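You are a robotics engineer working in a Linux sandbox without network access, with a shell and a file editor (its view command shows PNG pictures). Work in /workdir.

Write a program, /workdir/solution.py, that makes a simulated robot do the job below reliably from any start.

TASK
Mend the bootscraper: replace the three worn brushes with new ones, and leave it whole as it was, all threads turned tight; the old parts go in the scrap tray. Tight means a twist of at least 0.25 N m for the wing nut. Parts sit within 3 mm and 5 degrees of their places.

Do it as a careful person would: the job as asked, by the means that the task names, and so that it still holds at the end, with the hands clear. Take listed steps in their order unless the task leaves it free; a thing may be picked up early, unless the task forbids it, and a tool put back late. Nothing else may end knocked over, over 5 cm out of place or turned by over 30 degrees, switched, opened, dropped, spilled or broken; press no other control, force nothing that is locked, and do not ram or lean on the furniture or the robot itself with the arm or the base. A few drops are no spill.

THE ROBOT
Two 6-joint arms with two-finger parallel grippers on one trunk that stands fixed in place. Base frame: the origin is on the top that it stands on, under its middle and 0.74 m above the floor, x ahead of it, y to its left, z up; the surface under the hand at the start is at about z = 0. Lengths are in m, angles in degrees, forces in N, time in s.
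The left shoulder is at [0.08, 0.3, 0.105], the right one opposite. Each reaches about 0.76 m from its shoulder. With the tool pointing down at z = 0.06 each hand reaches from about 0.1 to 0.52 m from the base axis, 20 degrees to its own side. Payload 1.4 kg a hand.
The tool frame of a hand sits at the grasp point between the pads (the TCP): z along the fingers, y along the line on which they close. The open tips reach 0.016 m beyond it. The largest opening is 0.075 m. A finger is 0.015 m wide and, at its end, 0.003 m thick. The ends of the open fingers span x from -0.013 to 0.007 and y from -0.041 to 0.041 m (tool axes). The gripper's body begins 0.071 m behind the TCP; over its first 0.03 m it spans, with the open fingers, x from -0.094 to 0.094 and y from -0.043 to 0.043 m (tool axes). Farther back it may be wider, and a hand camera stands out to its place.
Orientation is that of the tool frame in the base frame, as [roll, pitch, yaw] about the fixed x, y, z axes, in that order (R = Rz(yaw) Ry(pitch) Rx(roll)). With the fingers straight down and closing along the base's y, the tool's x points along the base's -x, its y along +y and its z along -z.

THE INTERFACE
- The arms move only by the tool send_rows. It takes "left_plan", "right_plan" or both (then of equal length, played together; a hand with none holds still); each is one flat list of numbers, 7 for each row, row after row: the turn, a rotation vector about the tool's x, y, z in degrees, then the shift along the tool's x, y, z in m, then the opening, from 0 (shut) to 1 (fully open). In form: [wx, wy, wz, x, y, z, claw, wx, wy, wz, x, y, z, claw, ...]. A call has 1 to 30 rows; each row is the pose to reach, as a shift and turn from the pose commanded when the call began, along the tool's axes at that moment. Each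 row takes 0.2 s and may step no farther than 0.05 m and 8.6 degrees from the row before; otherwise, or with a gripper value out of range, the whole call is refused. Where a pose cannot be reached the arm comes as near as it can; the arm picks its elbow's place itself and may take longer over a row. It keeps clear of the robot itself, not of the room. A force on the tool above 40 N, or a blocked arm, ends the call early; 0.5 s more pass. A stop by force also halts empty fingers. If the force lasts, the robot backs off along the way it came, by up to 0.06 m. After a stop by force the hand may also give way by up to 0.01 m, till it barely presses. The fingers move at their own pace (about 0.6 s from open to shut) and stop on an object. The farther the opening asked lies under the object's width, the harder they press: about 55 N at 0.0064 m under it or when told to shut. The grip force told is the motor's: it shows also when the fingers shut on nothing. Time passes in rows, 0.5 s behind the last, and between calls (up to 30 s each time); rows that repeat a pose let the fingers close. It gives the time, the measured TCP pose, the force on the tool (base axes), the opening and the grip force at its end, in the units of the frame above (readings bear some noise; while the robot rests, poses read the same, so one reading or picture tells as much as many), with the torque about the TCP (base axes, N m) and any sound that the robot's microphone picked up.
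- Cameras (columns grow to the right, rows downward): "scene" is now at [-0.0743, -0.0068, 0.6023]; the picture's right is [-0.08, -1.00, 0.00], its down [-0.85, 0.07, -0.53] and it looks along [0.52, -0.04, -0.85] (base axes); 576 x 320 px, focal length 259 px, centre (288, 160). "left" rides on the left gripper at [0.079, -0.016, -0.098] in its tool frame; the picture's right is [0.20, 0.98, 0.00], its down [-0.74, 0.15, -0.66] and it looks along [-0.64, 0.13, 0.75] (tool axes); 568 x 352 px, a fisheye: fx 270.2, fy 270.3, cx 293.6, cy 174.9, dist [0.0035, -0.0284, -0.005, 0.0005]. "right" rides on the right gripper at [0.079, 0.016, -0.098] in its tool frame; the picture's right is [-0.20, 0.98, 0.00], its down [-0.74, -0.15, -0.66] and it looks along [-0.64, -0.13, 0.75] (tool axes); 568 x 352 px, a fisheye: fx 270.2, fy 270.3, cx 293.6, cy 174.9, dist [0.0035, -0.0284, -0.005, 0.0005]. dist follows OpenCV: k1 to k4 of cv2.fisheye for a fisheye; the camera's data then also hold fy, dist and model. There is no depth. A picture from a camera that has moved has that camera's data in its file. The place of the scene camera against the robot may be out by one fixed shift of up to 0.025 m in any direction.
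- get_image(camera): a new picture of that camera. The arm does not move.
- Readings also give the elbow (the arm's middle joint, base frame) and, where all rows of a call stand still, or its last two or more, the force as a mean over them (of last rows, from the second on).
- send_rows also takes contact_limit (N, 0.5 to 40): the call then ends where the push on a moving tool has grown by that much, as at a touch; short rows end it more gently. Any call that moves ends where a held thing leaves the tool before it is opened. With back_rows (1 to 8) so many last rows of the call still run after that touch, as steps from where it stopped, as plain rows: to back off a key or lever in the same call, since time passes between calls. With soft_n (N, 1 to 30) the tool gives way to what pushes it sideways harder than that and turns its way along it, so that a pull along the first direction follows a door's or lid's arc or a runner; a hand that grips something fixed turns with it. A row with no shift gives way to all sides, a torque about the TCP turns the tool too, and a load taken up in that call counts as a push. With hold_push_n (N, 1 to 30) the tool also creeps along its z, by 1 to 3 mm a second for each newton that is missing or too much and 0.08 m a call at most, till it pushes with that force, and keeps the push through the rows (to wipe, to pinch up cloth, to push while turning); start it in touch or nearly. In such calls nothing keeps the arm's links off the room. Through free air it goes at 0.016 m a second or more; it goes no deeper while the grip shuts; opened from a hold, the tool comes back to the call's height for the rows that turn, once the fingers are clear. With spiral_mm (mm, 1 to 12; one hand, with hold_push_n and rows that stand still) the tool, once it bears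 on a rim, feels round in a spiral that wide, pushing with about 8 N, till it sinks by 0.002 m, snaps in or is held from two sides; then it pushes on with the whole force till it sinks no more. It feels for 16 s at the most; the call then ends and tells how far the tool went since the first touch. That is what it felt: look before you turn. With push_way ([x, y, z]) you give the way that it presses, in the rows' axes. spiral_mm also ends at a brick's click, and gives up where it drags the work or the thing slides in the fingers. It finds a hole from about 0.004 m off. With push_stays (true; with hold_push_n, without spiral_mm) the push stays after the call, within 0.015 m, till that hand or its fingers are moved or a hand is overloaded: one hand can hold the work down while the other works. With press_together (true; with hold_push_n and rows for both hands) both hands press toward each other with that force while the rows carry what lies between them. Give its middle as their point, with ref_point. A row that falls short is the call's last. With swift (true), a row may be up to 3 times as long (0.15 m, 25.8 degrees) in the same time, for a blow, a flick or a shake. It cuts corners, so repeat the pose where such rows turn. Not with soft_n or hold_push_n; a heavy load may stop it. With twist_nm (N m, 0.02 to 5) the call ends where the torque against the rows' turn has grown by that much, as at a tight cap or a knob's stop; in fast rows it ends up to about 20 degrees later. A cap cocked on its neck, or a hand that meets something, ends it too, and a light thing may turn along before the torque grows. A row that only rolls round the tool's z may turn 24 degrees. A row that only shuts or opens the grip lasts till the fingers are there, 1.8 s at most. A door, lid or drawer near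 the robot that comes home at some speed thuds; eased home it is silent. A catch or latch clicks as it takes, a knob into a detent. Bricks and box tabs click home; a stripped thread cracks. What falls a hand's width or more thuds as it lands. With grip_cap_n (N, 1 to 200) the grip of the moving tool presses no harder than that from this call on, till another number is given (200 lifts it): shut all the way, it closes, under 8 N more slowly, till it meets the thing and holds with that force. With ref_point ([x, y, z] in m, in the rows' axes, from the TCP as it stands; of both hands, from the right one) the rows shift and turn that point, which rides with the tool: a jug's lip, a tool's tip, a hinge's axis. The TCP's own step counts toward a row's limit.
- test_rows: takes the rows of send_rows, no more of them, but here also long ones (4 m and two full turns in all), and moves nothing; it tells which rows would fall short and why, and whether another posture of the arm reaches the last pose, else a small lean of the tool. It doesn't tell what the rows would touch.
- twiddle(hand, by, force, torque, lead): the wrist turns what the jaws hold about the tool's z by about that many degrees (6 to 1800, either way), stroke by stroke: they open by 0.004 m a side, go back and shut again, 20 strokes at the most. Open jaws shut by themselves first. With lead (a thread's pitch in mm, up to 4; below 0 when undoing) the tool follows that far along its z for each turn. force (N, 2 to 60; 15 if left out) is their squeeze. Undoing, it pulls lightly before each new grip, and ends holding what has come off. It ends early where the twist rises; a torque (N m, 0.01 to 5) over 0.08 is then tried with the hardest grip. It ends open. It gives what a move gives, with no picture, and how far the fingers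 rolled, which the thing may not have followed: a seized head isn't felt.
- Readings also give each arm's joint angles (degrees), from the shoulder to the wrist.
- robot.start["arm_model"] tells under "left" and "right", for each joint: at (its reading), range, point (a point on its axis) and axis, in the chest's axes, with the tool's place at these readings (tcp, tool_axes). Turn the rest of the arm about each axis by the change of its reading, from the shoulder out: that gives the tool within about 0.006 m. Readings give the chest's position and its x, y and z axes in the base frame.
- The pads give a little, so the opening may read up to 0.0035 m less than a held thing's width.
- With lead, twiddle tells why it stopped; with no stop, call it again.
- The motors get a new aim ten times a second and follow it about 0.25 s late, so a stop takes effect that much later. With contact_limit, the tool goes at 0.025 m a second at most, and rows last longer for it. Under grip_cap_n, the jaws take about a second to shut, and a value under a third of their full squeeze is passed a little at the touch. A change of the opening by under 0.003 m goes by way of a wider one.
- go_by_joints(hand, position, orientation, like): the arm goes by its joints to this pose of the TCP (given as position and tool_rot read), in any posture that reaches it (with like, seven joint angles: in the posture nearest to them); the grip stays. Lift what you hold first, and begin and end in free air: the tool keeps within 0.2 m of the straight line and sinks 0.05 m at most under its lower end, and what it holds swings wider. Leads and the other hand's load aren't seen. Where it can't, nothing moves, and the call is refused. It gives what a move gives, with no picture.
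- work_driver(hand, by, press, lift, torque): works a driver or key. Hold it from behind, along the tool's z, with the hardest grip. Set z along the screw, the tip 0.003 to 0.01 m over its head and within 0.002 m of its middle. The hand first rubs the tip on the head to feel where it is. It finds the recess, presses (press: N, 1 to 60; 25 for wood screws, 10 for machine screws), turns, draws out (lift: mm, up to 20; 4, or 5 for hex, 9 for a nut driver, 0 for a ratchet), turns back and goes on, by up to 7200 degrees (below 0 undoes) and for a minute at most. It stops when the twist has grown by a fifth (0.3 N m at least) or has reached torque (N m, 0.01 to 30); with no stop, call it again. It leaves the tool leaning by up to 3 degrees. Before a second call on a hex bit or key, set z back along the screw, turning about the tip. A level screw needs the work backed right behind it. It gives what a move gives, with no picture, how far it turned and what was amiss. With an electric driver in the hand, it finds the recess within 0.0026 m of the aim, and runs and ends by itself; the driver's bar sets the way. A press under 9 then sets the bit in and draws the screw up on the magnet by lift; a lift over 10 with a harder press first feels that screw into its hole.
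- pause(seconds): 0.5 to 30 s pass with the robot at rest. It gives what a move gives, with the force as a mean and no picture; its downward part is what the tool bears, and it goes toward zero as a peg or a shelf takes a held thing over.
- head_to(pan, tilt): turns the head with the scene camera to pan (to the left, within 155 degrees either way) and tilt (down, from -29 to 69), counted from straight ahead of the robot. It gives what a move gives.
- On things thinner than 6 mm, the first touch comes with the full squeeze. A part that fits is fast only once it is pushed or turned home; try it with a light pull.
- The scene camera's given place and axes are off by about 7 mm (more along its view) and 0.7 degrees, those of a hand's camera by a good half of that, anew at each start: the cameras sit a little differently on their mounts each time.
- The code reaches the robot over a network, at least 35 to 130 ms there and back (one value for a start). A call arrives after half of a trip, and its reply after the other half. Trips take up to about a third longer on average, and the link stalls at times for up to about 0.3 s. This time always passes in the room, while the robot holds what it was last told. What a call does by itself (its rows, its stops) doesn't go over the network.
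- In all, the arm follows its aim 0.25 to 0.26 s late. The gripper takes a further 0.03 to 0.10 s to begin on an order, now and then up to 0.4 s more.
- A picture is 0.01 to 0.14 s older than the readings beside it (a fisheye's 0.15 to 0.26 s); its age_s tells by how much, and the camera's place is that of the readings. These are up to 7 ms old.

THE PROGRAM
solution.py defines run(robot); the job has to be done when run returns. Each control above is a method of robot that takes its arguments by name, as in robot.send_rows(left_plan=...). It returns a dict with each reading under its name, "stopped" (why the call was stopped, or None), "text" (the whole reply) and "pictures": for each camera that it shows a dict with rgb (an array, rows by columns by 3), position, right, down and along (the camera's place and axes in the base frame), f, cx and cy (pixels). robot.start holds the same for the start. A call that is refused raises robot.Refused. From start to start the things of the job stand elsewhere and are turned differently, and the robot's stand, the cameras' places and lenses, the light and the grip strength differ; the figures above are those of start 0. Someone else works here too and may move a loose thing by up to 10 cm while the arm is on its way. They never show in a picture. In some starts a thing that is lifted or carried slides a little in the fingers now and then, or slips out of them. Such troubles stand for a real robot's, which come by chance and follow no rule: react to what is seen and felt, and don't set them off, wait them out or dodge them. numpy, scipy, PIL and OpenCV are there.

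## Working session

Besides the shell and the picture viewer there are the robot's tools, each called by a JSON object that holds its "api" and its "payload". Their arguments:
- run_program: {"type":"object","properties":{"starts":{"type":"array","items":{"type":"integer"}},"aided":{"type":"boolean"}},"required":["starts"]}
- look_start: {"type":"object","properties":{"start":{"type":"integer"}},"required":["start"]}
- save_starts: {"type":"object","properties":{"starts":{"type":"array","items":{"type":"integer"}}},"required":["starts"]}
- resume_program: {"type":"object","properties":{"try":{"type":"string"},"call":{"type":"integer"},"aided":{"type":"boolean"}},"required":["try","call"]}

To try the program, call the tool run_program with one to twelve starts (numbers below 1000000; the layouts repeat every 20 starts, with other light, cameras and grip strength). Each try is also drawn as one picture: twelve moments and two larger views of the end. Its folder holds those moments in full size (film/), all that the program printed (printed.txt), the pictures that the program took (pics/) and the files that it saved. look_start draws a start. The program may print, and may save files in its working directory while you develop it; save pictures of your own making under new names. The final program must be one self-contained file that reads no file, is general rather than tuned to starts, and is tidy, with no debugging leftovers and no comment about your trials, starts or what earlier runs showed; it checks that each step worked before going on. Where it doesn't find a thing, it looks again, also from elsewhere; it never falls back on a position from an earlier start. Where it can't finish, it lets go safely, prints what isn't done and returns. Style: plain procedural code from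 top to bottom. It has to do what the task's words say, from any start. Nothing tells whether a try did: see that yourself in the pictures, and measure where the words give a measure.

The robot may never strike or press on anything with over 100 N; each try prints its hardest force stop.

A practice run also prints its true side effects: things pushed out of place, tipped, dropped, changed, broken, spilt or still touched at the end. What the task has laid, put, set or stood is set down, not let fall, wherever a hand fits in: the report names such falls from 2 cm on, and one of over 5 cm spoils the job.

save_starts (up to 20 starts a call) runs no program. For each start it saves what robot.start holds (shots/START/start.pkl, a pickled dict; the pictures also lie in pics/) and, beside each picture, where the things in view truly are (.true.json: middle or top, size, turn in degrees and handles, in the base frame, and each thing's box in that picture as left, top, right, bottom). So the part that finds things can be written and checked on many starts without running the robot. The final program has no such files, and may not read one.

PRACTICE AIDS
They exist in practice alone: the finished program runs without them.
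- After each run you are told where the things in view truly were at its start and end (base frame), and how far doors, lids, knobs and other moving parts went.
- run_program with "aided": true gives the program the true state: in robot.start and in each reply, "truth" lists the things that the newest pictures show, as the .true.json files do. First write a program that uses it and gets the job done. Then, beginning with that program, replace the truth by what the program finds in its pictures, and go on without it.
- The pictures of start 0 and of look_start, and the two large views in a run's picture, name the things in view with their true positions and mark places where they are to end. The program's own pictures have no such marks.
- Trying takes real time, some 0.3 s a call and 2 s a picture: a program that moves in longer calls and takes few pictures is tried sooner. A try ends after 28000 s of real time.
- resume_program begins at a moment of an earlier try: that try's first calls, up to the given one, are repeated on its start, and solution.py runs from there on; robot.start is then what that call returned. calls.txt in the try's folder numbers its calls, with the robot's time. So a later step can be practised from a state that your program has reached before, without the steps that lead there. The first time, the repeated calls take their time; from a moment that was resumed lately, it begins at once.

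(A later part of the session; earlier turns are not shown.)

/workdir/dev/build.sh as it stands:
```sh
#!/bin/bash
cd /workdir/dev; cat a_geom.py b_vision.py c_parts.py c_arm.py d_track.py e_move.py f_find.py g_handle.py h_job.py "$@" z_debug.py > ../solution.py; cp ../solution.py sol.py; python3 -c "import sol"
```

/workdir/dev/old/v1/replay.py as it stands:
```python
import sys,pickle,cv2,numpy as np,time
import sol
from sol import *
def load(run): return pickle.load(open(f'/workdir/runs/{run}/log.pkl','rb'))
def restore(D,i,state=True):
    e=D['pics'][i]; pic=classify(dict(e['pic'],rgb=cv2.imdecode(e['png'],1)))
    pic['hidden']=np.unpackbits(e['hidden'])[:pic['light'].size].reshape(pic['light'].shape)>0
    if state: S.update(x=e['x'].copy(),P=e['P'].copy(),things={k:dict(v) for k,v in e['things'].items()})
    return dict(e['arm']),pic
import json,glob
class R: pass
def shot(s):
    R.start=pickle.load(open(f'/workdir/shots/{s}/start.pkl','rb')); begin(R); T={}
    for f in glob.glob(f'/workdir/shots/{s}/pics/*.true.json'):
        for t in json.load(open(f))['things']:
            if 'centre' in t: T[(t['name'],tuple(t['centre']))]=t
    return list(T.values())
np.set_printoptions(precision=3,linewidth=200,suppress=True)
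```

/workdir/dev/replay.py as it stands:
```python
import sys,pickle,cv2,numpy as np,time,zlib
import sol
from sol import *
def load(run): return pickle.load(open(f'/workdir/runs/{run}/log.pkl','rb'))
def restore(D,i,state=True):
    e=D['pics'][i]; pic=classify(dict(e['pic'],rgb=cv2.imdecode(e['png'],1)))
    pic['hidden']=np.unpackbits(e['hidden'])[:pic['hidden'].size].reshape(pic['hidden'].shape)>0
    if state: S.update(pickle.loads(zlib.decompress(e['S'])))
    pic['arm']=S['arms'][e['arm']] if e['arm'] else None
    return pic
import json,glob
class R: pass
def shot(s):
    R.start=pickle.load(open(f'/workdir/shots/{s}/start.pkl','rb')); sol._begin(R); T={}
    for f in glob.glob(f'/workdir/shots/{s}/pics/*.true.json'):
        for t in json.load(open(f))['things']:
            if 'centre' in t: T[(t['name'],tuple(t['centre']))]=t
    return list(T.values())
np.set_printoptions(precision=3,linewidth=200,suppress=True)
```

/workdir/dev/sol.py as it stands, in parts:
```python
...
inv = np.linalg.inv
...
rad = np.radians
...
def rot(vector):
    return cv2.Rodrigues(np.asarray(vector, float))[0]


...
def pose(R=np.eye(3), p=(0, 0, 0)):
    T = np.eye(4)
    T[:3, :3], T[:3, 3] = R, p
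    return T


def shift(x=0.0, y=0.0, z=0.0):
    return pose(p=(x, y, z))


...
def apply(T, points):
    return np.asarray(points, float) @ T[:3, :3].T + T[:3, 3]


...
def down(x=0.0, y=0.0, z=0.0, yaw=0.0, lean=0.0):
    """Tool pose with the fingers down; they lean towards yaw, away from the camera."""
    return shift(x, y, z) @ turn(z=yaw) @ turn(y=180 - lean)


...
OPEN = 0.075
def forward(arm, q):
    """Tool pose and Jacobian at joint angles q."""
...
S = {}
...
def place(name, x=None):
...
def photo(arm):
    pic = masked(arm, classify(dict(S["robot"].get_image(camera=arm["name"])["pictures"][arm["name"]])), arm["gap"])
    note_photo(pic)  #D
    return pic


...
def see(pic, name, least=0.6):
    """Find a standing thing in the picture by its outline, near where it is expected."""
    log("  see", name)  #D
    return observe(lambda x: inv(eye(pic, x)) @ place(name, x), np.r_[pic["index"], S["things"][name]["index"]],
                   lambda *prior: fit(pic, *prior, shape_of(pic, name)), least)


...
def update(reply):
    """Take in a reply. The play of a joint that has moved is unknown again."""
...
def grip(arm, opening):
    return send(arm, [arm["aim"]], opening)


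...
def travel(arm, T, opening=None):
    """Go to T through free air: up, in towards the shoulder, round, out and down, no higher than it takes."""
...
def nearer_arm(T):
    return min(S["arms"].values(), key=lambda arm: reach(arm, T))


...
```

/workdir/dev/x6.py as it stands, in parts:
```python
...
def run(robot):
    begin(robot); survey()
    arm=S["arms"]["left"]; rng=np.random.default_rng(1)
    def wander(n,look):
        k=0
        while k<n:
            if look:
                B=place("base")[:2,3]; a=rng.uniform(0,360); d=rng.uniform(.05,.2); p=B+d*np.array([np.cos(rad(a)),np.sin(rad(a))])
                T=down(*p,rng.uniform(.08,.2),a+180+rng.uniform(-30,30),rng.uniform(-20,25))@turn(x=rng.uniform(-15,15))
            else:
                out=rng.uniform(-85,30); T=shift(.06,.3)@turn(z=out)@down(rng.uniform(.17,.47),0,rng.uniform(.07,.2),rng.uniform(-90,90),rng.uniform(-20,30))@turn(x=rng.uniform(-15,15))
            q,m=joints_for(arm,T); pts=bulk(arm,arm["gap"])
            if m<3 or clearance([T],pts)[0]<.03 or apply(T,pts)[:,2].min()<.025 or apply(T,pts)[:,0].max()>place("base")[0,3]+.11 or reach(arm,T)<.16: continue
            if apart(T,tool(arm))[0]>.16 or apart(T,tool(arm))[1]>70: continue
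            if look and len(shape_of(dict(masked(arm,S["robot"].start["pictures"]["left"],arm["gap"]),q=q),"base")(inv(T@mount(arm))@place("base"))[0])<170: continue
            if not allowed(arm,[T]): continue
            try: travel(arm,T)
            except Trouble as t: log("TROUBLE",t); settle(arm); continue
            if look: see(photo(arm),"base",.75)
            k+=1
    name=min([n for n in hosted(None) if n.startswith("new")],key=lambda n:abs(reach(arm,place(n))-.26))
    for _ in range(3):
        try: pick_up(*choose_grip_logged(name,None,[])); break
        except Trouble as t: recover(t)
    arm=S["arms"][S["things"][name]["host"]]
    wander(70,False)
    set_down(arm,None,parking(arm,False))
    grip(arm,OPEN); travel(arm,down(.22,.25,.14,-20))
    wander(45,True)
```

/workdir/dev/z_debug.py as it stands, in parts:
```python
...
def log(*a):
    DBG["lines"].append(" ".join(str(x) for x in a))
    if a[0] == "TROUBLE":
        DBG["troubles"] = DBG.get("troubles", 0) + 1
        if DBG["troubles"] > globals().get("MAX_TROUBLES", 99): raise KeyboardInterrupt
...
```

```bash
cd /workdir/dev; cat > t_cal.py <<'EOF'
from replay import *
from scipy.optimize import least_squares
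def frames(m,q):
    T=m['chest']; lines=[]
    for axis,point,angle in zip(m['axes'],m['points'],rad(q-m['at'])):
        lines.append((T[:3,:3]@axis,apply(T,point))); R=rot(axis*angle); T=T@pose(R,point-R@point)
    return lines,T@m['tool']
def torque_parts(m,q):
    lines,E=frames(m,q); P=[p for _,p in lines]
    masses=[(1,(P[1]+P[2])/2),(2,(P[2]+P[3])/2),(3,P[4]),(5,apply(E,(0,0,-.1))),(5,E[:3,3])]
    return np.array([[np.cross(c-p,[0,0,-9.81])@a*(k>=j) for k,c in masses] for j,(a,p) in enumerate(lines)])
def held(run):
    D=load(run); S.update(pickle.loads(D['S'])); out=[]
    for e,f in zip(D['moves'],D['moves'][1:]):
        if f['load'] and f['truth'] and f['tool'][2,3]>.06:
            ts=[t for t in f['truth'] if t['name'].startswith('green') and t['centre'][2]>.03]
            if ts: out.append(dict(q=f['q'],c=np.array(ts[0]['centre']),yaw=ts[0]['yaw'],tilt=ts[0]['tilt'],tool=f['tool'],dir=np.sign(f['qs']-f['q']-0)))
    return S['arms']['left'],out
if __name__=='__main__':
  for run in '009_start2','009_start12','009_start4':
    m,g=held(run); qm=np.mean([o['q'] for o in g],0)
    for o in g: o['t']=torque_parts(m,o['q'])@[1.2,1,.5,.8,.1]
    tm=np.mean([o['t'] for o in g],0)
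    print(run,len(g),'q sd',np.std([o['q'] for o in g],0).round(),'tq',tm.round(2),np.std([o['t'] for o in g],0).round(2))
    for extra in [],['flex'],['scale'],['play'],['sign'],['flex','play'],['scale','play'],['flex','sign','play'],['flex','scale','play','sign'],['harm','play'],['harm','play','flex','sign']:
        sd=np.r_[1,1,1,3,3,3,.012,.012,.005,[.02]*3]; sl={}
        ex={'flex':np.array([.5,.5,2,2,2]),'scale':np.full(6,.03),'harm':np.full(12,1.5),'play':np.full(6,.3),'sign':np.full(3,.3)}
        for k in extra: sl[k]=slice(len(sd),len(sd)+len(ex[k])); sd=np.r_[sd,ex[k]]
        def res(p,raw=False):
            r=[]
            for o in g:
                q=o['q']+p[:6]
                if 'flex' in sl: q=q+np.r_[0,p[sl['flex']]]*(o['t']-tm)
                if 'scale' in sl: q=q+p[sl['scale']]*(o['q']-qm)
                if 'play' in sl: q=q+p[sl['play']]*o['dir']
                if 'sign' in sl: q[3:]+=p[sl['sign']]*np.tanh(o['t'][3:]/.03)
                if 'harm' in sl: h=p[sl['harm']]; q=q+h[:6]*np.sin(rad(o['q']-qm))+h[6:]*(1-np.cos(rad(o['q']-qm)))
                r.append(apply(shift(*p[6:9])@forward(m,q)[0],p[9:12])-o['c'])
            return np.array(r) if raw else np.r_[np.ravel(r)/.0005,p/sd]
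        s=least_squares(res,0*sd,x_scale=sd,max_nfev=6)
        print('  ',extra,'rms',(1000*res(s.x,True).std(0)).round(2),s.x[:6].round(1),(1000*s.x[6:9]).round(1),{k:s.x[v].round(3) for k,v in sl.items()})
EOF
python3 t_cal.py
```

```text
009_start2 70 q sd [18. 13. 13.  8. 14. 42.] tq [ 0.    4.09  4.83  0.18  0.08 -0.02] [0.   1.62 0.24 0.26 0.22 0.06]
   [] rms [0.73 0.92 1.99] [-0.3  0.3 -0.7  2.9 -1.2  0. ] [ 7.8  2.  -5.8] {}
   ['flex'] rms [0.75 0.92 1.88] [-0.2  1.5 -1.4  3.8 -1.2  0. ] [ 8.2  2.3 -4.3] {'flex': array([-0.156, -0.946,  1.139, -0.157, -0.674])}
   ['scale'] rms [0.72 0.9  1.9 ] [-0.2  0.1  1.2  0.5 -1.2  0. ] [ 6.3  2.1 -6.6] {'scale': array([-0.007,  0.001, -0.006,  0.02 ,  0.053,  0.003])}
   ['play'] rms [0.7  0.85 1.96] [-0.2  0.4 -0.7  2.8 -1.2  0. ] [ 7.4  2.1 -5.7] {'play': array([-0.11 , -0.072, -0.017, -0.047,  0.016,  0.104])}
   ['sign'] rms [0.71 0.92 1.98] [-0.3  0.3 -0.6  2.7 -1.2  0. ] [ 7.7  2.  -5.2] {'sign': array([ 0.09 , -0.051, -0.034])}
   ['flex', 'play'] rms [0.75 0.82 1.83] [-0.2  1.4 -1.2  3.5 -1.2  0. ] [ 7.9  2.4 -3.2] {'flex': array([-0.123, -0.972,  1.33 ,  0.229, -1.174]), 'play': array([-0.102, -0.12 , -0.012,  0.008, -0.013,  0.063])}
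   ['scale', 'play'] rms [0.7  0.81 1.87] [-0.2  0.1  0.9  0.7 -1.2  0. ] [ 5.8  2.2 -7. ] {'scale': array([-0.008,  0.002, -0.007,  0.014,  0.048, -0.001]), 'play': array([-0.108, -0.087,  0.015,  0.013, -0.031, -0.019])}
   ['flex', 'sign', 'play'] rms [0.72 0.81 1.84] [-0.2  1.5 -1.2  3.5 -1.2  0. ] [ 8.   2.4 -2.8] {'flex': array([-0.126, -0.979,  1.254,  0.493, -0.885]), 'sign': array([ 0.064, -0.029,  0.018]), 'play': array([-0.102, -0.125, -0.015,  0.01 , -0.013,  0.089])}
   ['flex', 'scale', 'play', 'sign'] rms [0.69 0.79 1.79] [-0.2  1.4  1.1  0.8 -1.1  0. ] [ 7.   2.3 -0.9] {'flex': array([ 0.199, -1.164,  1.824,  0.859, -0.955]), 'scale': array([-0.004, -0.046, -0.006,  0.036,  0.055,  0.01 ]), 'play': array([-0.102, -0.093,  0.014,  0.039, -0.035,  0.012]), 'sign': array([ 0.073, -0.043, -0.004])}
   ['harm', 'play'] rms [0.68 0.79 1.87] [-0.2  0.1  0.9  0.7 -1.2  0. ] [ 5.9  2.1 -6.9] {'harm': array([-0.482,  0.178, -0.384,  0.714,  2.616, -0.05 ,  0.239,  0.302, -0.063, -1.854, -0.868, -0.877]), 'play': array([-0.101, -0.089,  0.017,  0.015, -0.025, -0.02 ])}
   ['harm', 'play', 'flex', 'sign'] rms [0.68 0.77 1.79] [-0.2  1.7  0.7  1.2 -1.   0. ] [ 6.8  2.3 -1.8] {'harm': array([-0.299, -0.657, -0.314,  2.051,  3.462,  0.328,  0.181,  1.378, -0.086, -1.621, -0.86 , -0.453]), 'play': array([-0.101, -0.095,  0.017,  0.039, -0.035,  0.003]), 'flex': array([-0.107, -1.075,  1.64 ,  1.009, -0.614]), 'sign': array([ 0.056, -0.06 ,  0.063])}
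009_start12 70 q sd [30. 12. 13.  9. 12. 41.] tq [ 0.    4.45  4.76  0.1  -0.02  0.  ] [0.   1.6  0.25 0.26 0.2  0.05]
   [] rms [0.82 0.9  2.88] [-0.4  0.1 -0.  -3.5 -1.7 -0. ] [-14.9   1.6  -2. ] {}
   ['flex'] rms [0.81 0.9  2.82] [-0.4 -0.8  0.9 -4.6 -1.6 -0. ] [-15.2   1.6   1.3] {'flex': array([ 0.091,  0.684, -0.048,  0.901,  0.958])}
   ['scale'] rms [0.82 0.89 2.86] [-0.4  0.3 -0.4 -3.  -1.6 -0. ] [-14.3   1.3  -2.6] {'scale': array([ 0.003, -0.004,  0.002, -0.004,  0.003,  0.002])}
   ['play'] rms [0.76 0.81 2.87] [-0.4 -0.   0.1 -3.7 -1.6 -0. ] [-15.2   1.5  -1.7] {'play': array([-0.109,  0.017, -0.027, -0.048, -0.048,  0.07 ])}
   ['sign'] rms [0.79 0.9  2.88] [-0.4  0.1  0.2 -3.7 -1.7 -0. ] [-15.    1.6  -0.6] {'sign': array([ 0.093, -0.018,  0.11 ])}
   ['flex', 'play'] rms [0.73 0.81 2.82] [-0.3 -0.8  0.9 -4.6 -1.6 -0. ] [-15.4   1.6   1.2] {'flex': array([ 0.077,  0.687, -0.024,  0.906, -1.287]), 'play': array([-0.119,  0.025, -0.005, -0.002, -0.074,  0.055])}
   ['scale', 'play'] rms [0.75 0.79 2.84] [-0.4  0.2 -0.1 -3.4 -1.6 -0. ] [-14.2   1.2  -2.5] {'scale': array([ 0.004, -0.005,  0.002,  0.001,  0.01 ,  0.002]), 'play': array([-0.12 ,  0.036, -0.026, -0.018, -0.076,  0.061])}
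   ['flex', 'sign', 'play'] rms [0.71 0.81 2.82] [-0.3 -0.8  0.9 -4.7 -1.6 -0. ] [-15.3   1.6   1.6] {'flex': array([ 0.078,  0.696, -0.173,  1.221, -0.562]), 'sign': array([ 0.071, -0.026, -0.095]), 'play': array([-0.121,  0.025, -0.005,  0.002, -0.072,  0.061])}
   ['flex', 'scale', 'play', 'sign'] rms [0.73 0.8  2.79] [-0.3 -1.   1.8 -5.4 -1.5 -0. ] [-14.7   1.4   6.2] {'flex': array([ 0.724,  0.088,  1.005,  1.671, -0.783]), 'scale': array([ 0.002, -0.083,  0.001,  0.013, -0.003,  0.005]), 'play': array([-0.123,  0.01 , -0.009, -0.   , -0.065,  0.05 ]), 'sign': array([ 0.076, -0.039, -0.087])}
   ['harm', 'play'] rms [0.72 0.8  2.82] [-0.3  0.1 -0.2 -3.2 -1.5 -0. ] [-14.4   1.3  -2.5] {'harm': array([ 0.28 , -0.372,  0.152, -0.205,  0.356, -0.055, -0.203,  2.371,  0.731, -1.35 ,  0.73 ,  0.949]), 'play': array([-0.122,  0.038, -0.027, -0.016, -0.062,  0.077])}
   ['harm', 'play', 'flex', 'sign'] rms [0.69 0.8  2.78] [-0.3 -0.9  1.5 -5.1 -1.5 -0. ] [-14.6   1.4   5.1] {'harm': array([ 0.242, -3.958,  0.081,  0.435, -0.186, -0.042, -0.258,  0.755,  0.895, -1.954,  0.848,  0.67 ]), 'play': array([-0.127,  0.013, -0.016, -0.001, -0.058,  0.076]), 'flex': array([ 0.593,  0.138,  0.831,  1.578, -0.862]), 'sign': array([ 0.058, -0.019, -0.119])}
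009_start4 70 q sd [30. 14. 14.  8. 12. 43.] tq [ 0.    4.24  4.77  0.11  0.06 -0.02] [0.   1.78 0.23 0.24 0.19 0.05]
   [] rms [0.48 0.67 0.52] [ 0.5 -0.1 -0.3 -0.6  2.   0. ] [-4.3 -1.8 -4.1] {}
   ['flex'] rms [0.48 0.65 0.49] [ 0.5 -0.3  0.1 -1.1  2.   0. ] [-4.3 -1.7 -0.7] {'flex': array([0.037, 0.007, 0.496, 0.885, 0.663])}
   ['scale'] rms [0.47 0.66 0.5 ] [ 0.5 -0.2 -0.7 -0.3  2.   0. ] [-4.7 -1.6 -4.2] {'scale': array([-0.002,  0.002, -0.001, -0.014, -0.01 , -0.   ])}
   ['play'] rms [0.44 0.46 0.51] [ 0.5 -0.  -0.5 -0.4  2.   0. ] [-4.5 -1.8 -3.8] {'play': array([-0.11 , -0.026, -0.008, -0.046, -0.105,  0.017])}
   ['sign'] rms [0.48 0.67 0.52] [ 0.5 -0.  -0.2 -0.7  2.   0. ] [-4.4 -1.8 -3.1] {'sign': array([0.055, 0.04 , 0.01 ])}
   ['flex', 'play'] rms [0.39 0.46 0.47] [ 0.5 -0.3  0.  -1.1  2.   0. ] [-4.4 -1.8  0.3] {'flex': array([0.045, 0.031, 0.631, 0.91 , 0.071]), 'play': array([-0.111, -0.039, -0.004, -0.004, -0.128,  0.011])}
   ['scale', 'play'] rms [0.39 0.45 0.48] [ 0.5 -0.2 -0.7 -0.2  2.   0. ] [-4.2 -1.8 -4.3] {'scale': array([ 0.001,  0.005, -0.001, -0.014, -0.004, -0.005]), 'play': array([-0.116, -0.034, -0.003, -0.008, -0.131,  0.009])}
   ['flex', 'sign', 'play'] rms [0.39 0.45 0.47] [ 0.5 -0.3  0.  -1.1  2.   0. ] [-4.4 -1.8  0.5] {'flex': array([ 0.044,  0.028,  0.614,  0.928, -0.72 ]), 'sign': array([ 0.011, -0.002,  0.118]), 'play': array([-0.111, -0.039, -0.004, -0.006, -0.128,  0.011])}
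   ['flex', 'scale', 'play', 'sign'] rms [0.4  0.44 0.47] [ 0.5 -0.3 -0.3 -0.9  2.   0. ] [-4.2 -1.8  0.4] {'flex': array([ 0.171, -0.066,  0.681,  1.182, -0.613]), 'scale': array([ 0.001, -0.017, -0.001, -0.008, -0.005, -0.011]), 'play': array([-0.115, -0.036,  0.002, -0.008, -0.128,  0.005]), 'sign': array([ 0.009, -0.004,  0.13 ])}
   ['harm', 'play'] rms [0.39 0.44 0.47] [ 0.5 -0.2 -0.7 -0.2  2.   0. ] [-4.1 -1.8 -4.3] {'harm': array([ 0.091,  0.298, -0.044, -0.833, -0.176, -0.551, -0.04 , -0.046, -0.395,  0.041, -0.399, -0.231]), 'play': array([-0.117, -0.034, -0.001, -0.006, -0.133,  0.015])}
   ['harm', 'play', 'flex', 'sign'] rms [0.39 0.44 0.45] [ 0.5 -0.4 -0.2 -0.9  2.   0. ] [-4.1 -1.8  0.6] {'harm': array([ 0.083, -0.655, -0.059, -0.434, -0.383, -0.736, -0.045, -0.401, -0.28 , -0.09 , -0.334, -0.218]), 'play': array([-0.117, -0.036,  0.003, -0.006, -0.13 ,  0.009]), 'flex': array([ 0.144, -0.001,  0.659,  1.109, -0.5  ]), 'sign': array([0.01 , 0.001, 0.112])}
```

```bash
cd /workdir/dev; cat > t_cal2.py <<'EOF'
from t_cal import *
for run in '009_start2','009_start12','009_start4':
    m,g=held(run); sd=np.r_[1,1,1,3,3,3,.012,.012,.005,[.02]*3]
    def res(p,raw=False):
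        r=np.array([apply(shift(*p[6:9])@forward(m,o['q']+p[:6])[0],p[9:12])-o['c'] for o in g])
        return r if raw else np.r_[np.ravel(r)/.0005,p/sd]
    s=least_squares(res,0*sd,x_scale=sd,max_nfev=6)
    print((1000*res(s.x,True)[:,2]).round().astype(int))
    x=S['x'][m['index']]; print('EKF final',x[:6].round(1),(1000*x[12:15]).round(1),'base',place('base')[:2,3],(1000*x[15:18]).round(1),np.degrees(x[18:]).round(2))
EOF
python3 t_cal2.py; grep -A2 "PHOTO" ../runs/009_start4/log.txt | grep fit | tail -45 | cut -c1-90
```

```text
[ 0 -1 -1 -1 -1  0 -2 -1 -1 -1 -1 -2 -2 -1 -1 -2  0 -2  0 -1 -2 -1 -1 -1 -1 -1 -1 -1 -1 -1 -1  0  0 -1  0  0 -1  0  0  0 -1 -1 -1 -2 -2 -2 -1 -2 -2 -1  0  0  0 -1 -1 -2  4  4  5  4  3  4  3  3  3  4
  3  3  4  4]
EKF final [ 0.2  0.7  0.   2.  -1.2 -0.3] [1.1 0.3 0.6] base [ 0.377 -0.012] [-0.2 -0.2  2.6] [-0.23  0.45  0.27]
[-6 -6 -7 -7 -7 -6 -5 -7 -5 -4 -4 -5 -4  1  1  1  0  1  1  1  2  0  1  1  1  1  1  1  2  1  1  0  1  0  1  0  0  0  1  0  1  1  0  1  1  1  1  0  1  1  1  0  1  2  3  2  0  2  1  3  2  2  1  2  3  5
  4  2  3  3]
EKF final [-0.3  0.2 -0.2 -3.5 -1.2 -1.5] [-0.4  0.9  1.7] base [0.401 0.093] [-1.8 -0.3  2.4] [ 0.13  0.   -0.  ]
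[ 1 -1 -1  0 -1  0  0  0 -1  0  1  0  0  0  0  0 -1  0  0 -1  0  1  0  1  0  0  0  0 -1  1  0  1  1  0  0 -1  1  0  0  0 -1  0 -1 -1  0  0  0  0  0  0  0  0  1  0  0  0  0  0 -1  0  1  1  1  0  1  1
  0  0 -1 -1]
EKF final [ 0.2 -0.1 -0.6 -0.5  2.3  0.5] [ 5.   1.2 -1.8] base [0.397 0.099] [-5.3 -1.2 -2. ] [0.13 0.49 0.41]
   fit 0.89 surprise 8.7 [ -3.2 -21.5   6.1] [-1.6 -0.6 -1.1]
   fit 0.96 surprise 24.6 [ 4.3 -8.1  8.4] [-1.5 -1.8  0.6]
   fit 0.97 surprise 3.8 [1.3 0.8 0.6] [-0.2 -0.1  0.4]
   fit 0.91 surprise 2.9 [ 1.3 -0.3  0.6] [ 0.1 -0.3 -0.2]
   fit 0.95 surprise 3.9 [-0.9 -0.3 -0.5] [-0.2  0.2  0.3]
   fit 0.96 surprise 10.5 [ 1.8 -1.2  1.9] [ 0.1 -0.5 -0.4]
   fit 0.98 surprise 3.4 [-0.2  1.1 -0.8] [-0.1  0.2  0.3]
   fit 0.95 surprise 1.4 [1.3 0.1 0.7] [ 0.  -0.2 -0. ]
   fit 0.88 surprise 4.5 [ 0.3 -2.5  1.3] [-0.4 -0.2 -0. ]
   fit 0.89 surprise 0.9 [ 0.  -0.4  0.4] [ 0.  -0.  -0.2]
   fit 0.98 surprise 0.9 [-0.4 -0.3  0.3] [-0.1  0.   0.1]
   fit 0.91 surprise 1.9 [1.2 0.3 0.2] [ 0.1 -0.2 -0.1]
   fit 0.89 surprise 3.8 [ 0.1  2.5 -1.7] [ 0.4 -0.1 -0. ]
   fit 0.92 surprise 1.5 [-0.6 -0.  -0.3] [-0.1  0.1  0.2]
   fit 0.96 surprise 4.5 [-1.7 -2.  -0.2] [-0.1  0.1 -0.4]
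   fit 0.89 surprise 4.2 [-0.8  1.3 -0.5] [0.1 0.2 0.3]
   fit 0.89 surprise 1.1 [ 0.1 -0.4  0.2] [-0.1 -0.1 -0.2]
   fit 0.87 surprise 12.3 [-3.4 -3.  -0.7] [-0.3  0.5 -0.2]
   fit 0.87 surprise 1.0 [ 0.2  0.7 -0.5] [ 0.1 -0.1 -0.1]
   fit 0.96 surprise 2.4 [ 0.9 -0.3  1.2] [-0.1 -0.2  0. ]
   fit 0.97 surprise 4.4 [0.5 2.8 0.1] [ 0.5 -0.1 -0. ]
   fit 0.96 surprise 2.7 [ 0.8 -0.1  0.2] [-0.2  0.   0.3]
   fit 0.94 surprise 1.1 [ 0.5 -0.3  0.8] [ 0.  -0.1 -0.1]
   fit 0.96 surprise 6.0 [2.7 0.2 1.2] [-0.1 -0.4  0. ]
   fit 0.90 surprise 4.4 [-2.  -2.2 -0.4] [-0.3  0.3 -0.1]
   fit 0.95 surprise 1.4 [1.  0.9 0.2] [ 0.2 -0.2  0. ]
   fit 0.95 surprise 4.3 [-1.4 -1.9  0.1] [-0.2  0.1 -0.4]
   fit 0.91 surprise 1.1 [-0.   0.1 -0.2] [-0.1  0.  -0.1]
   fit 0.96 surprise 2.1 [ 1.1  0.6 -0. ] [-0.1 -0.   0.2]
   fit 0.96 surprise 1.9 [-0.7 -1.3 -0.2] [-0.   0.  -0.2]
   fit 0.97 surprise 2.1 [ 0.6  0.8 -0. ] [-0.1  0.   0.3]
   fit 0.87 surprise 1.1 [ 0.4 -0.7  0.5] [ 0.  -0.1 -0.1]
   fit 0.93 surprise 1.0 [ 0.2  0.5 -0.5] [0.1 0.  0.1]
   fit 0.95 surprise 3.0 [-1.5 -1.6 -0.1] [-0.1  0.1 -0.3]
   fit 0.99 surprise 0.9 [-0.2 -0.8  0.4] [-0.2  0.1 -0. ]
   fit 0.96 surprise 3.9 [0.1 0.2 0.3] [-0.2  0.1  0.3]
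   fit 0.78 surprise 6.3 [-2.7  0.  -1.1] [ 0.2  0.3 -0.2]
   fit 0.96 surprise 1.7 [-0.9  0.5 -1.2] [0.1 0.2 0. ]
   fit 0.98 surprise 3.1 [ 1.  -0.9  1. ] [-0.1 -0.2 -0.2]
   fit 0.94 surprise 2.1 [ 0.8 -0.2  0.9] [-0.2 -0.1  0.1]
   fit 0.94 surprise 1.8 [ 0.1  0.5 -0.9] [ 0.1  0.  -0.1]
   fit 0.91 surprise 9.6 [-3.2 -3.2  0.8] [-0.5  0.4 -0.1]
   fit 0.96 surprise 3.0 [ 0.5 -0.8  0.6] [-0.2 -0.   0.2]
   fit 0.94 surprise 2.8 [-0.8  1.2  0.1] [0.1 0.1 0.2]
   fit 0.83 surprise 2.5 [ 0.1 -1.3  0.4] [-0.1 -0.1  0.1]
```

```bash
cd /workdir/dev; cat > t_cal3.py <<'EOF'
from t_cal import *
run='009_start4'; D=load(run); out=[]
for i in range(len(D['pics'])-45,len(D['pics'])-25):
    pic=restore(D,i); a=pic['arm']; E=forward(a,pic['q'])[0]
    print(i,pic['age_s'],(1000*apply(inv(E),pic['position'])).round(2),(E[:3,:3].T@pic['along']).round(4))
print({k:v for k,v in pic.items() if k in('f','fy','cx','cy','dist','model')},pic.keys())
EOF
python3 t_cal3.py
```

```text
9 0.24 [ 76.56 -15.68 -97.33] [-0.643  0.133  0.754]
10 0.231 [ 76.84 -17.17 -96.79] [-0.644  0.131  0.754]
11 0.249 [ 77.4  -16.91 -97.14] [-0.644  0.134  0.753]
12 0.237 [ 76.79 -16.92 -97.01] [-0.644  0.134  0.753]
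13 0.244 [ 77.5  -17.97 -96.93] [-0.644  0.133  0.754]
14 0.245 [ 77.03 -17.25 -97.01] [-0.643  0.134  0.754]
15 0.249 [ 77.36 -17.85 -97.09] [-0.644  0.133  0.753]
16 0.224 [ 77.42 -17.56 -96.7 ] [-0.644  0.133  0.753]
17 0.246 [ 77.83 -17.96 -97.18] [-0.644  0.131  0.754]
18 0.237 [ 77.09 -17.49 -96.52] [-0.643  0.133  0.754]
19 0.248 [ 77.59 -17.81 -97.02] [-0.644  0.134  0.753]
20 0.232 [ 77.04 -16.1  -97.01] [-0.643  0.134  0.754]
21 0.237 [ 76.89 -15.49 -97.23] [-0.642  0.133  0.755]
22 0.227 [ 76.99 -16.83 -97.23] [-0.643  0.133  0.754]
23 0.242 [ 77.05 -15.61 -97.38] [-0.643  0.134  0.754]
24 0.24 [ 76.61 -16.33 -97.4 ] [-0.643  0.135  0.754]
25 0.241 [ 76.89 -15.65 -97.39] [-0.642  0.134  0.755]
26 0.241 [ 77.07 -16.04 -97.07] [-0.643  0.133  0.754]
27 0.222 [ 77.19 -15.08 -97.12] [-0.643  0.133  0.754]
28 0.252 [ 77.43 -17.58 -97.16] [-0.643  0.133  0.754]
{'f': 270.2, 'cx': 293.6, 'cy': 174.9, 'fy': 270.3, 'dist': array([ 0.004, -0.028, -0.005,  0.001]), 'model': 'fisheye'} dict_keys(['position', 'right', 'down', 'along', 'f', 'cx', 'cy', 'fy', 'dist', 'model', 'age_s', 'index', 'q', 'camera', 'n', 'rgb', 'img', 'hidden', 'maps', 'arm'])
```

```bash
cd /workdir/dev; python3 - <<'EOF'
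s=open('x6.py').read()
a=s.index('    name=min(')
s=s[:a]+'''    grip(arm,OPEN); travel(arm,down(.24,.22*arm["side"],.14,-20*arm["side"]))
    wander(40,True)
'''
s=s.replace('arm=S["arms"]["left"]','arm=nearer_arm(place("base"))').replace('["pictures"]["left"]','["pictures"][arm["name"]]')
s=s.replace('            if look: see(','''            q0=arm["q"]; update(S["robot"].pause(seconds=.5)); q1=arm["q"]; update(S["robot"].pause(seconds=.5)); log("CREEP",(q1-q0).round(2),(arm["q"]-q1).round(2))
            if look: see(''')
open('x7.py','w').write(s)
EOF
./build.sh x7.py
```

```text
(no output)
```

{"api": "run_program", "payload": {"starts": [4,12,0,5], "aided": true}}

```text
start 4: the program ran to its end; ended at 196 s after 215 calls; force stops 0; side effects: none; picture: runs/010_start4/film.png
truly, at the start (base frame, m): green sole brush middle [0.244, 0.413, 0.019], turned 123.0 degrees; green sole brush middle [0.405, 0.352, 0.019], turned -87.0 degrees; green sole brush middle [0.552, 0.445, 0.019], turned 90.0 degrees; black side brush middle [0.385, 0.178, 0.054], turned 90.0 degrees; black side brush middle [0.385, 0.007, 0.054], turned -90.0 degrees; wing nut middle [0.385, 0.194, 0.097], turned -90.0 degrees; wing nut middle [0.385, -0.009, 0.097], turned -90.0 degrees; worn brush middle [0.323, 0.092, 0.027], turned -90.0 degrees; worn brush middle [0.385, 0.092, 0.027], turned -90.0 degrees; worn brush middle [0.447, 0.092, 0.027], turned -90.0 degrees; scrap top [0.395, -0.208, 0.004], turned -90.0 degrees; scrap tray middle [0.395, -0.208, 0.018], turned -90.0 degrees; bootscraper base middle [0.385, 0.092, 0.05], turned -90.0 degrees; leaflet middle [0.628, 0.105, 0.133], turned -92.0 degrees; drinks bottle middle [0.38, -0.698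, 0.077], turned -90.0 degrees
truly, at the end (base frame, m): green sole brush middle [0.244, 0.413, 0.019], turned 123.0 degrees; green sole brush middle [0.405, 0.352, 0.019], turned -87.0 degrees; green sole brush middle [0.552, 0.445, 0.019], turned 90.0 degrees; black side brush middle [0.385, 0.178, 0.054], turned 90.0 degrees; black side brush middle [0.385, 0.007, 0.054], turned -90.0 degrees; wing nut middle [0.385, 0.194, 0.097], turned -90.0 degrees; wing nut middle [0.385, -0.009, 0.097], turned -90.0 degrees; worn brush middle [0.323, 0.092, 0.027], turned -90.0 degrees; worn brush middle [0.385, 0.092, 0.027], turned -90.0 degrees; worn brush middle [0.447, 0.092, 0.027], turned -90.0 degrees; scrap top [0.395, -0.208, 0.004], turned -90.0 degrees; bootscraper base middle [0.385, 0.092, 0.05], turned -90.0 degrees; scrap tray middle [0.395, -0.208, 0.018], turned -90.0 degrees; leaflet middle [0.628, 0.105, 0.133], turned -92.0 degrees; table tennis ball middle [0.115, -0.688, 0.028], turned 90.0 degrees; drinks bottle middle [0.38, -0.698, 0.077], turned -90.0 degrees

start 12: the program ran to its end; ended at 199 s after 215 calls; force stops 0; side effects: none; picture: runs/010_start12/film.png
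truly, at the start (base frame, m): green sole brush middle [0.276, 0.435, 0.019], turned 142.0 degrees; green sole brush middle [0.405, 0.388, 0.019], turned -91.0 degrees; green sole brush middle [0.529, 0.359, 0.019], turned 59.0 degrees; black side brush middle [0.385, 0.178, 0.054], turned 90.0 degrees; black side brush middle [0.385, 0.007, 0.054], turned -90.0 degrees; wing nut middle [0.385, 0.194, 0.097], turned -90.0 degrees; wing nut middle [0.385, -0.009, 0.097], turned -90.0 degrees; worn brush middle [0.323, 0.092, 0.027], turned -90.0 degrees; worn brush middle [0.385, 0.092, 0.027], turned -90.0 degrees; worn brush middle [0.447, 0.092, 0.027], turned -90.0 degrees; scrap top [0.395, -0.208, 0.004], turned -90.0 degrees; scrap tray middle [0.395, -0.208, 0.018], turned -90.0 degrees; bootscraper base middle [0.385, 0.092, 0.05], turned -90.0 degrees; leaflet middle [0.641, 0.016, 0.133], turned -88.0 degrees; drinks bottle middle [0.38, -0.698, 0.077], turned -90.0 degrees
truly, at the end (base frame, m): green sole brush middle [0.276, 0.435, 0.019], turned 142.0 degrees; green sole brush middle [0.405, 0.388, 0.019], turned -91.0 degrees; green sole brush middle [0.529, 0.359, 0.019], turned 59.0 degrees; black side brush middle [0.385, 0.178, 0.054], turned 90.0 degrees; black side brush middle [0.385, 0.007, 0.054], turned -90.0 degrees; wing nut middle [0.385, 0.194, 0.097], turned -90.0 degrees; wing nut middle [0.385, -0.009, 0.097], turned -90.0 degrees; worn brush middle [0.323, 0.092, 0.027], turned -90.0 degrees; worn brush middle [0.385, 0.092, 0.027], turned -90.0 degrees; worn brush middle [0.447, 0.092, 0.027], turned -90.0 degrees; scrap top [0.395, -0.208, 0.004], turned -90.0 degrees; bootscraper base middle [0.385, 0.092, 0.05], turned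 -90.0 degrees; scrap tray middle [0.395, -0.208, 0.018], turned -90.0 degrees; leaflet middle [0.641, 0.016, 0.133], turned -88.0 degrees; table tennis ball middle [0.115, -0.688, 0.028], turned 90.0 degrees; drinks bottle middle [0.38, -0.698, 0.077], turned -90.0 degrees

start 0: the program ran to its end; ended at 190 s after 215 calls; force stops 0; side effects: none; picture: runs/010_start0/film.png
truly, at the start (base frame, m): green sole brush middle [0.144, 0.125, 0.019], turned -178.0 degrees; green sole brush middle [0.315, 0.211, 0.019], turned -88.0 degrees; green sole brush middle [0.505, 0.229, 0.019], turned 151.0 degrees; black side brush middle [0.385, -0.022, 0.054], turned 90.0 degrees; black side brush middle [0.385, -0.193, 0.054], turned -90.0 degrees; wing nut middle [0.385, -0.006, 0.097], turned -90.0 degrees; wing nut middle [0.385, -0.209, 0.097], turned -90.0 degrees; worn brush middle [0.323, -0.108, 0.027], turned -90.0 degrees; worn brush middle [0.385, -0.108, 0.027], turned -90.0 degrees; worn brush middle [0.447, -0.108, 0.027], turned -90.0 degrees; scrap top [0.395, -0.408, 0.004], turned -90.0 degrees; scrap tray middle [0.395, -0.408, 0.018], turned -90.0 degrees; bootscraper base middle [0.385, -0.108, 0.05], turned -90.0 degrees; leaflet middle [0.639, -0.107, 0.133], turned -90.0 degrees
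truly, at the end (base frame, m): green sole brush middle [0.144, 0.125, 0.019], turned -178.0 degrees; green sole brush middle [0.315, 0.211, 0.019], turned -88.0 degrees; green sole brush middle [0.505, 0.229, 0.019], turned 151.0 degrees; black side brush middle [0.385, -0.022, 0.054], turned 90.0 degrees; black side brush middle [0.385, -0.193, 0.054], turned -90.0 degrees; wing nut middle [0.385, -0.006, 0.097], turned -90.0 degrees; wing nut middle [0.385, -0.209, 0.097], turned -90.0 degrees; worn brush middle [0.323, -0.108, 0.027], turned -90.0 degrees; worn brush middle [0.385, -0.108, 0.027], turned -90.0 degrees; worn brush middle [0.447, -0.108, 0.027], turned -90.0 degrees; scrap top [0.395, -0.408, 0.004], turned -90.0 degrees; bootscraper base middle [0.385, -0.108, 0.05], turned -90.0 degrees; leaflet middle [0.639, -0.107, 0.133], turned -90.0 degrees; scrap tray middle [0.395, -0.408, 0.018], turned -90.0 degrees

start 5: the program ran to its end; ended at 213 s after 215 calls; force stops 0; side effects: none; picture: runs/010_start5/film.png
truly, at the start (base frame, m): green sole brush middle [0.157, 0.119, 0.019], turned -67.0 degrees; green sole brush middle [0.284, 0.233, 0.019], turned -85.0 degrees; green sole brush middle [0.467, 0.264, 0.019], turned -173.0 degrees; black side brush middle [0.335, 0.028, 0.054], turned 90.0 degrees; black side brush middle [0.335, -0.143, 0.054], turned -90.0 degrees; wing nut middle [0.335, 0.044, 0.097], turned -90.0 degrees; wing nut middle [0.335, -0.159, 0.097], turned -90.0 degrees; worn brush middle [0.273, -0.058, 0.027], turned -90.0 degrees; worn brush middle [0.335, -0.058, 0.027], turned -90.0 degrees; worn brush middle [0.397, -0.058, 0.027], turned -90.0 degrees; scrap top [0.345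, -0.358, 0.004], turned -90.0 degrees; scrap tray middle [0.345, -0.358, 0.018], turned -90.0 degrees; bootscraper base middle [0.335, -0.058, 0.05], turned -90.0 degrees; leaflet middle [0.584, -0.049, 0.133], turned -93.0 degrees
truly, at the end (base frame, m): green sole brush middle [0.157, 0.119, 0.019], turned -67.0 degrees; green sole brush middle [0.284, 0.233, 0.019], turned -85.0 degrees; green sole brush middle [0.467, 0.264, 0.019], turned -173.0 degrees; black side brush middle [0.335, 0.028, 0.054], turned 90.0 degrees; black side brush middle [0.335, -0.143, 0.054], turned -90.0 degrees; wing nut middle [0.335, 0.044, 0.097], turned -90.0 degrees; wing nut middle [0.335, -0.159, 0.097], turned -90.0 degrees; worn brush middle [0.273, -0.058, 0.027], turned -90.0 degrees; worn brush middle [0.335, -0.058, 0.027], turned -90.0 degrees; worn brush middle [0.397, -0.058, 0.027], turned -90.0 degrees; scrap top [0.345, -0.358, 0.004], turned -90.0 degrees; scrap tray middle [0.345, -0.358, 0.018], turned -90.0 degrees; bootscraper base middle [0.335, -0.058, 0.05], turned -90.0 degrees; leaflet middle [0.584, -0.049, 0.133], turned -93.0 degrees
```

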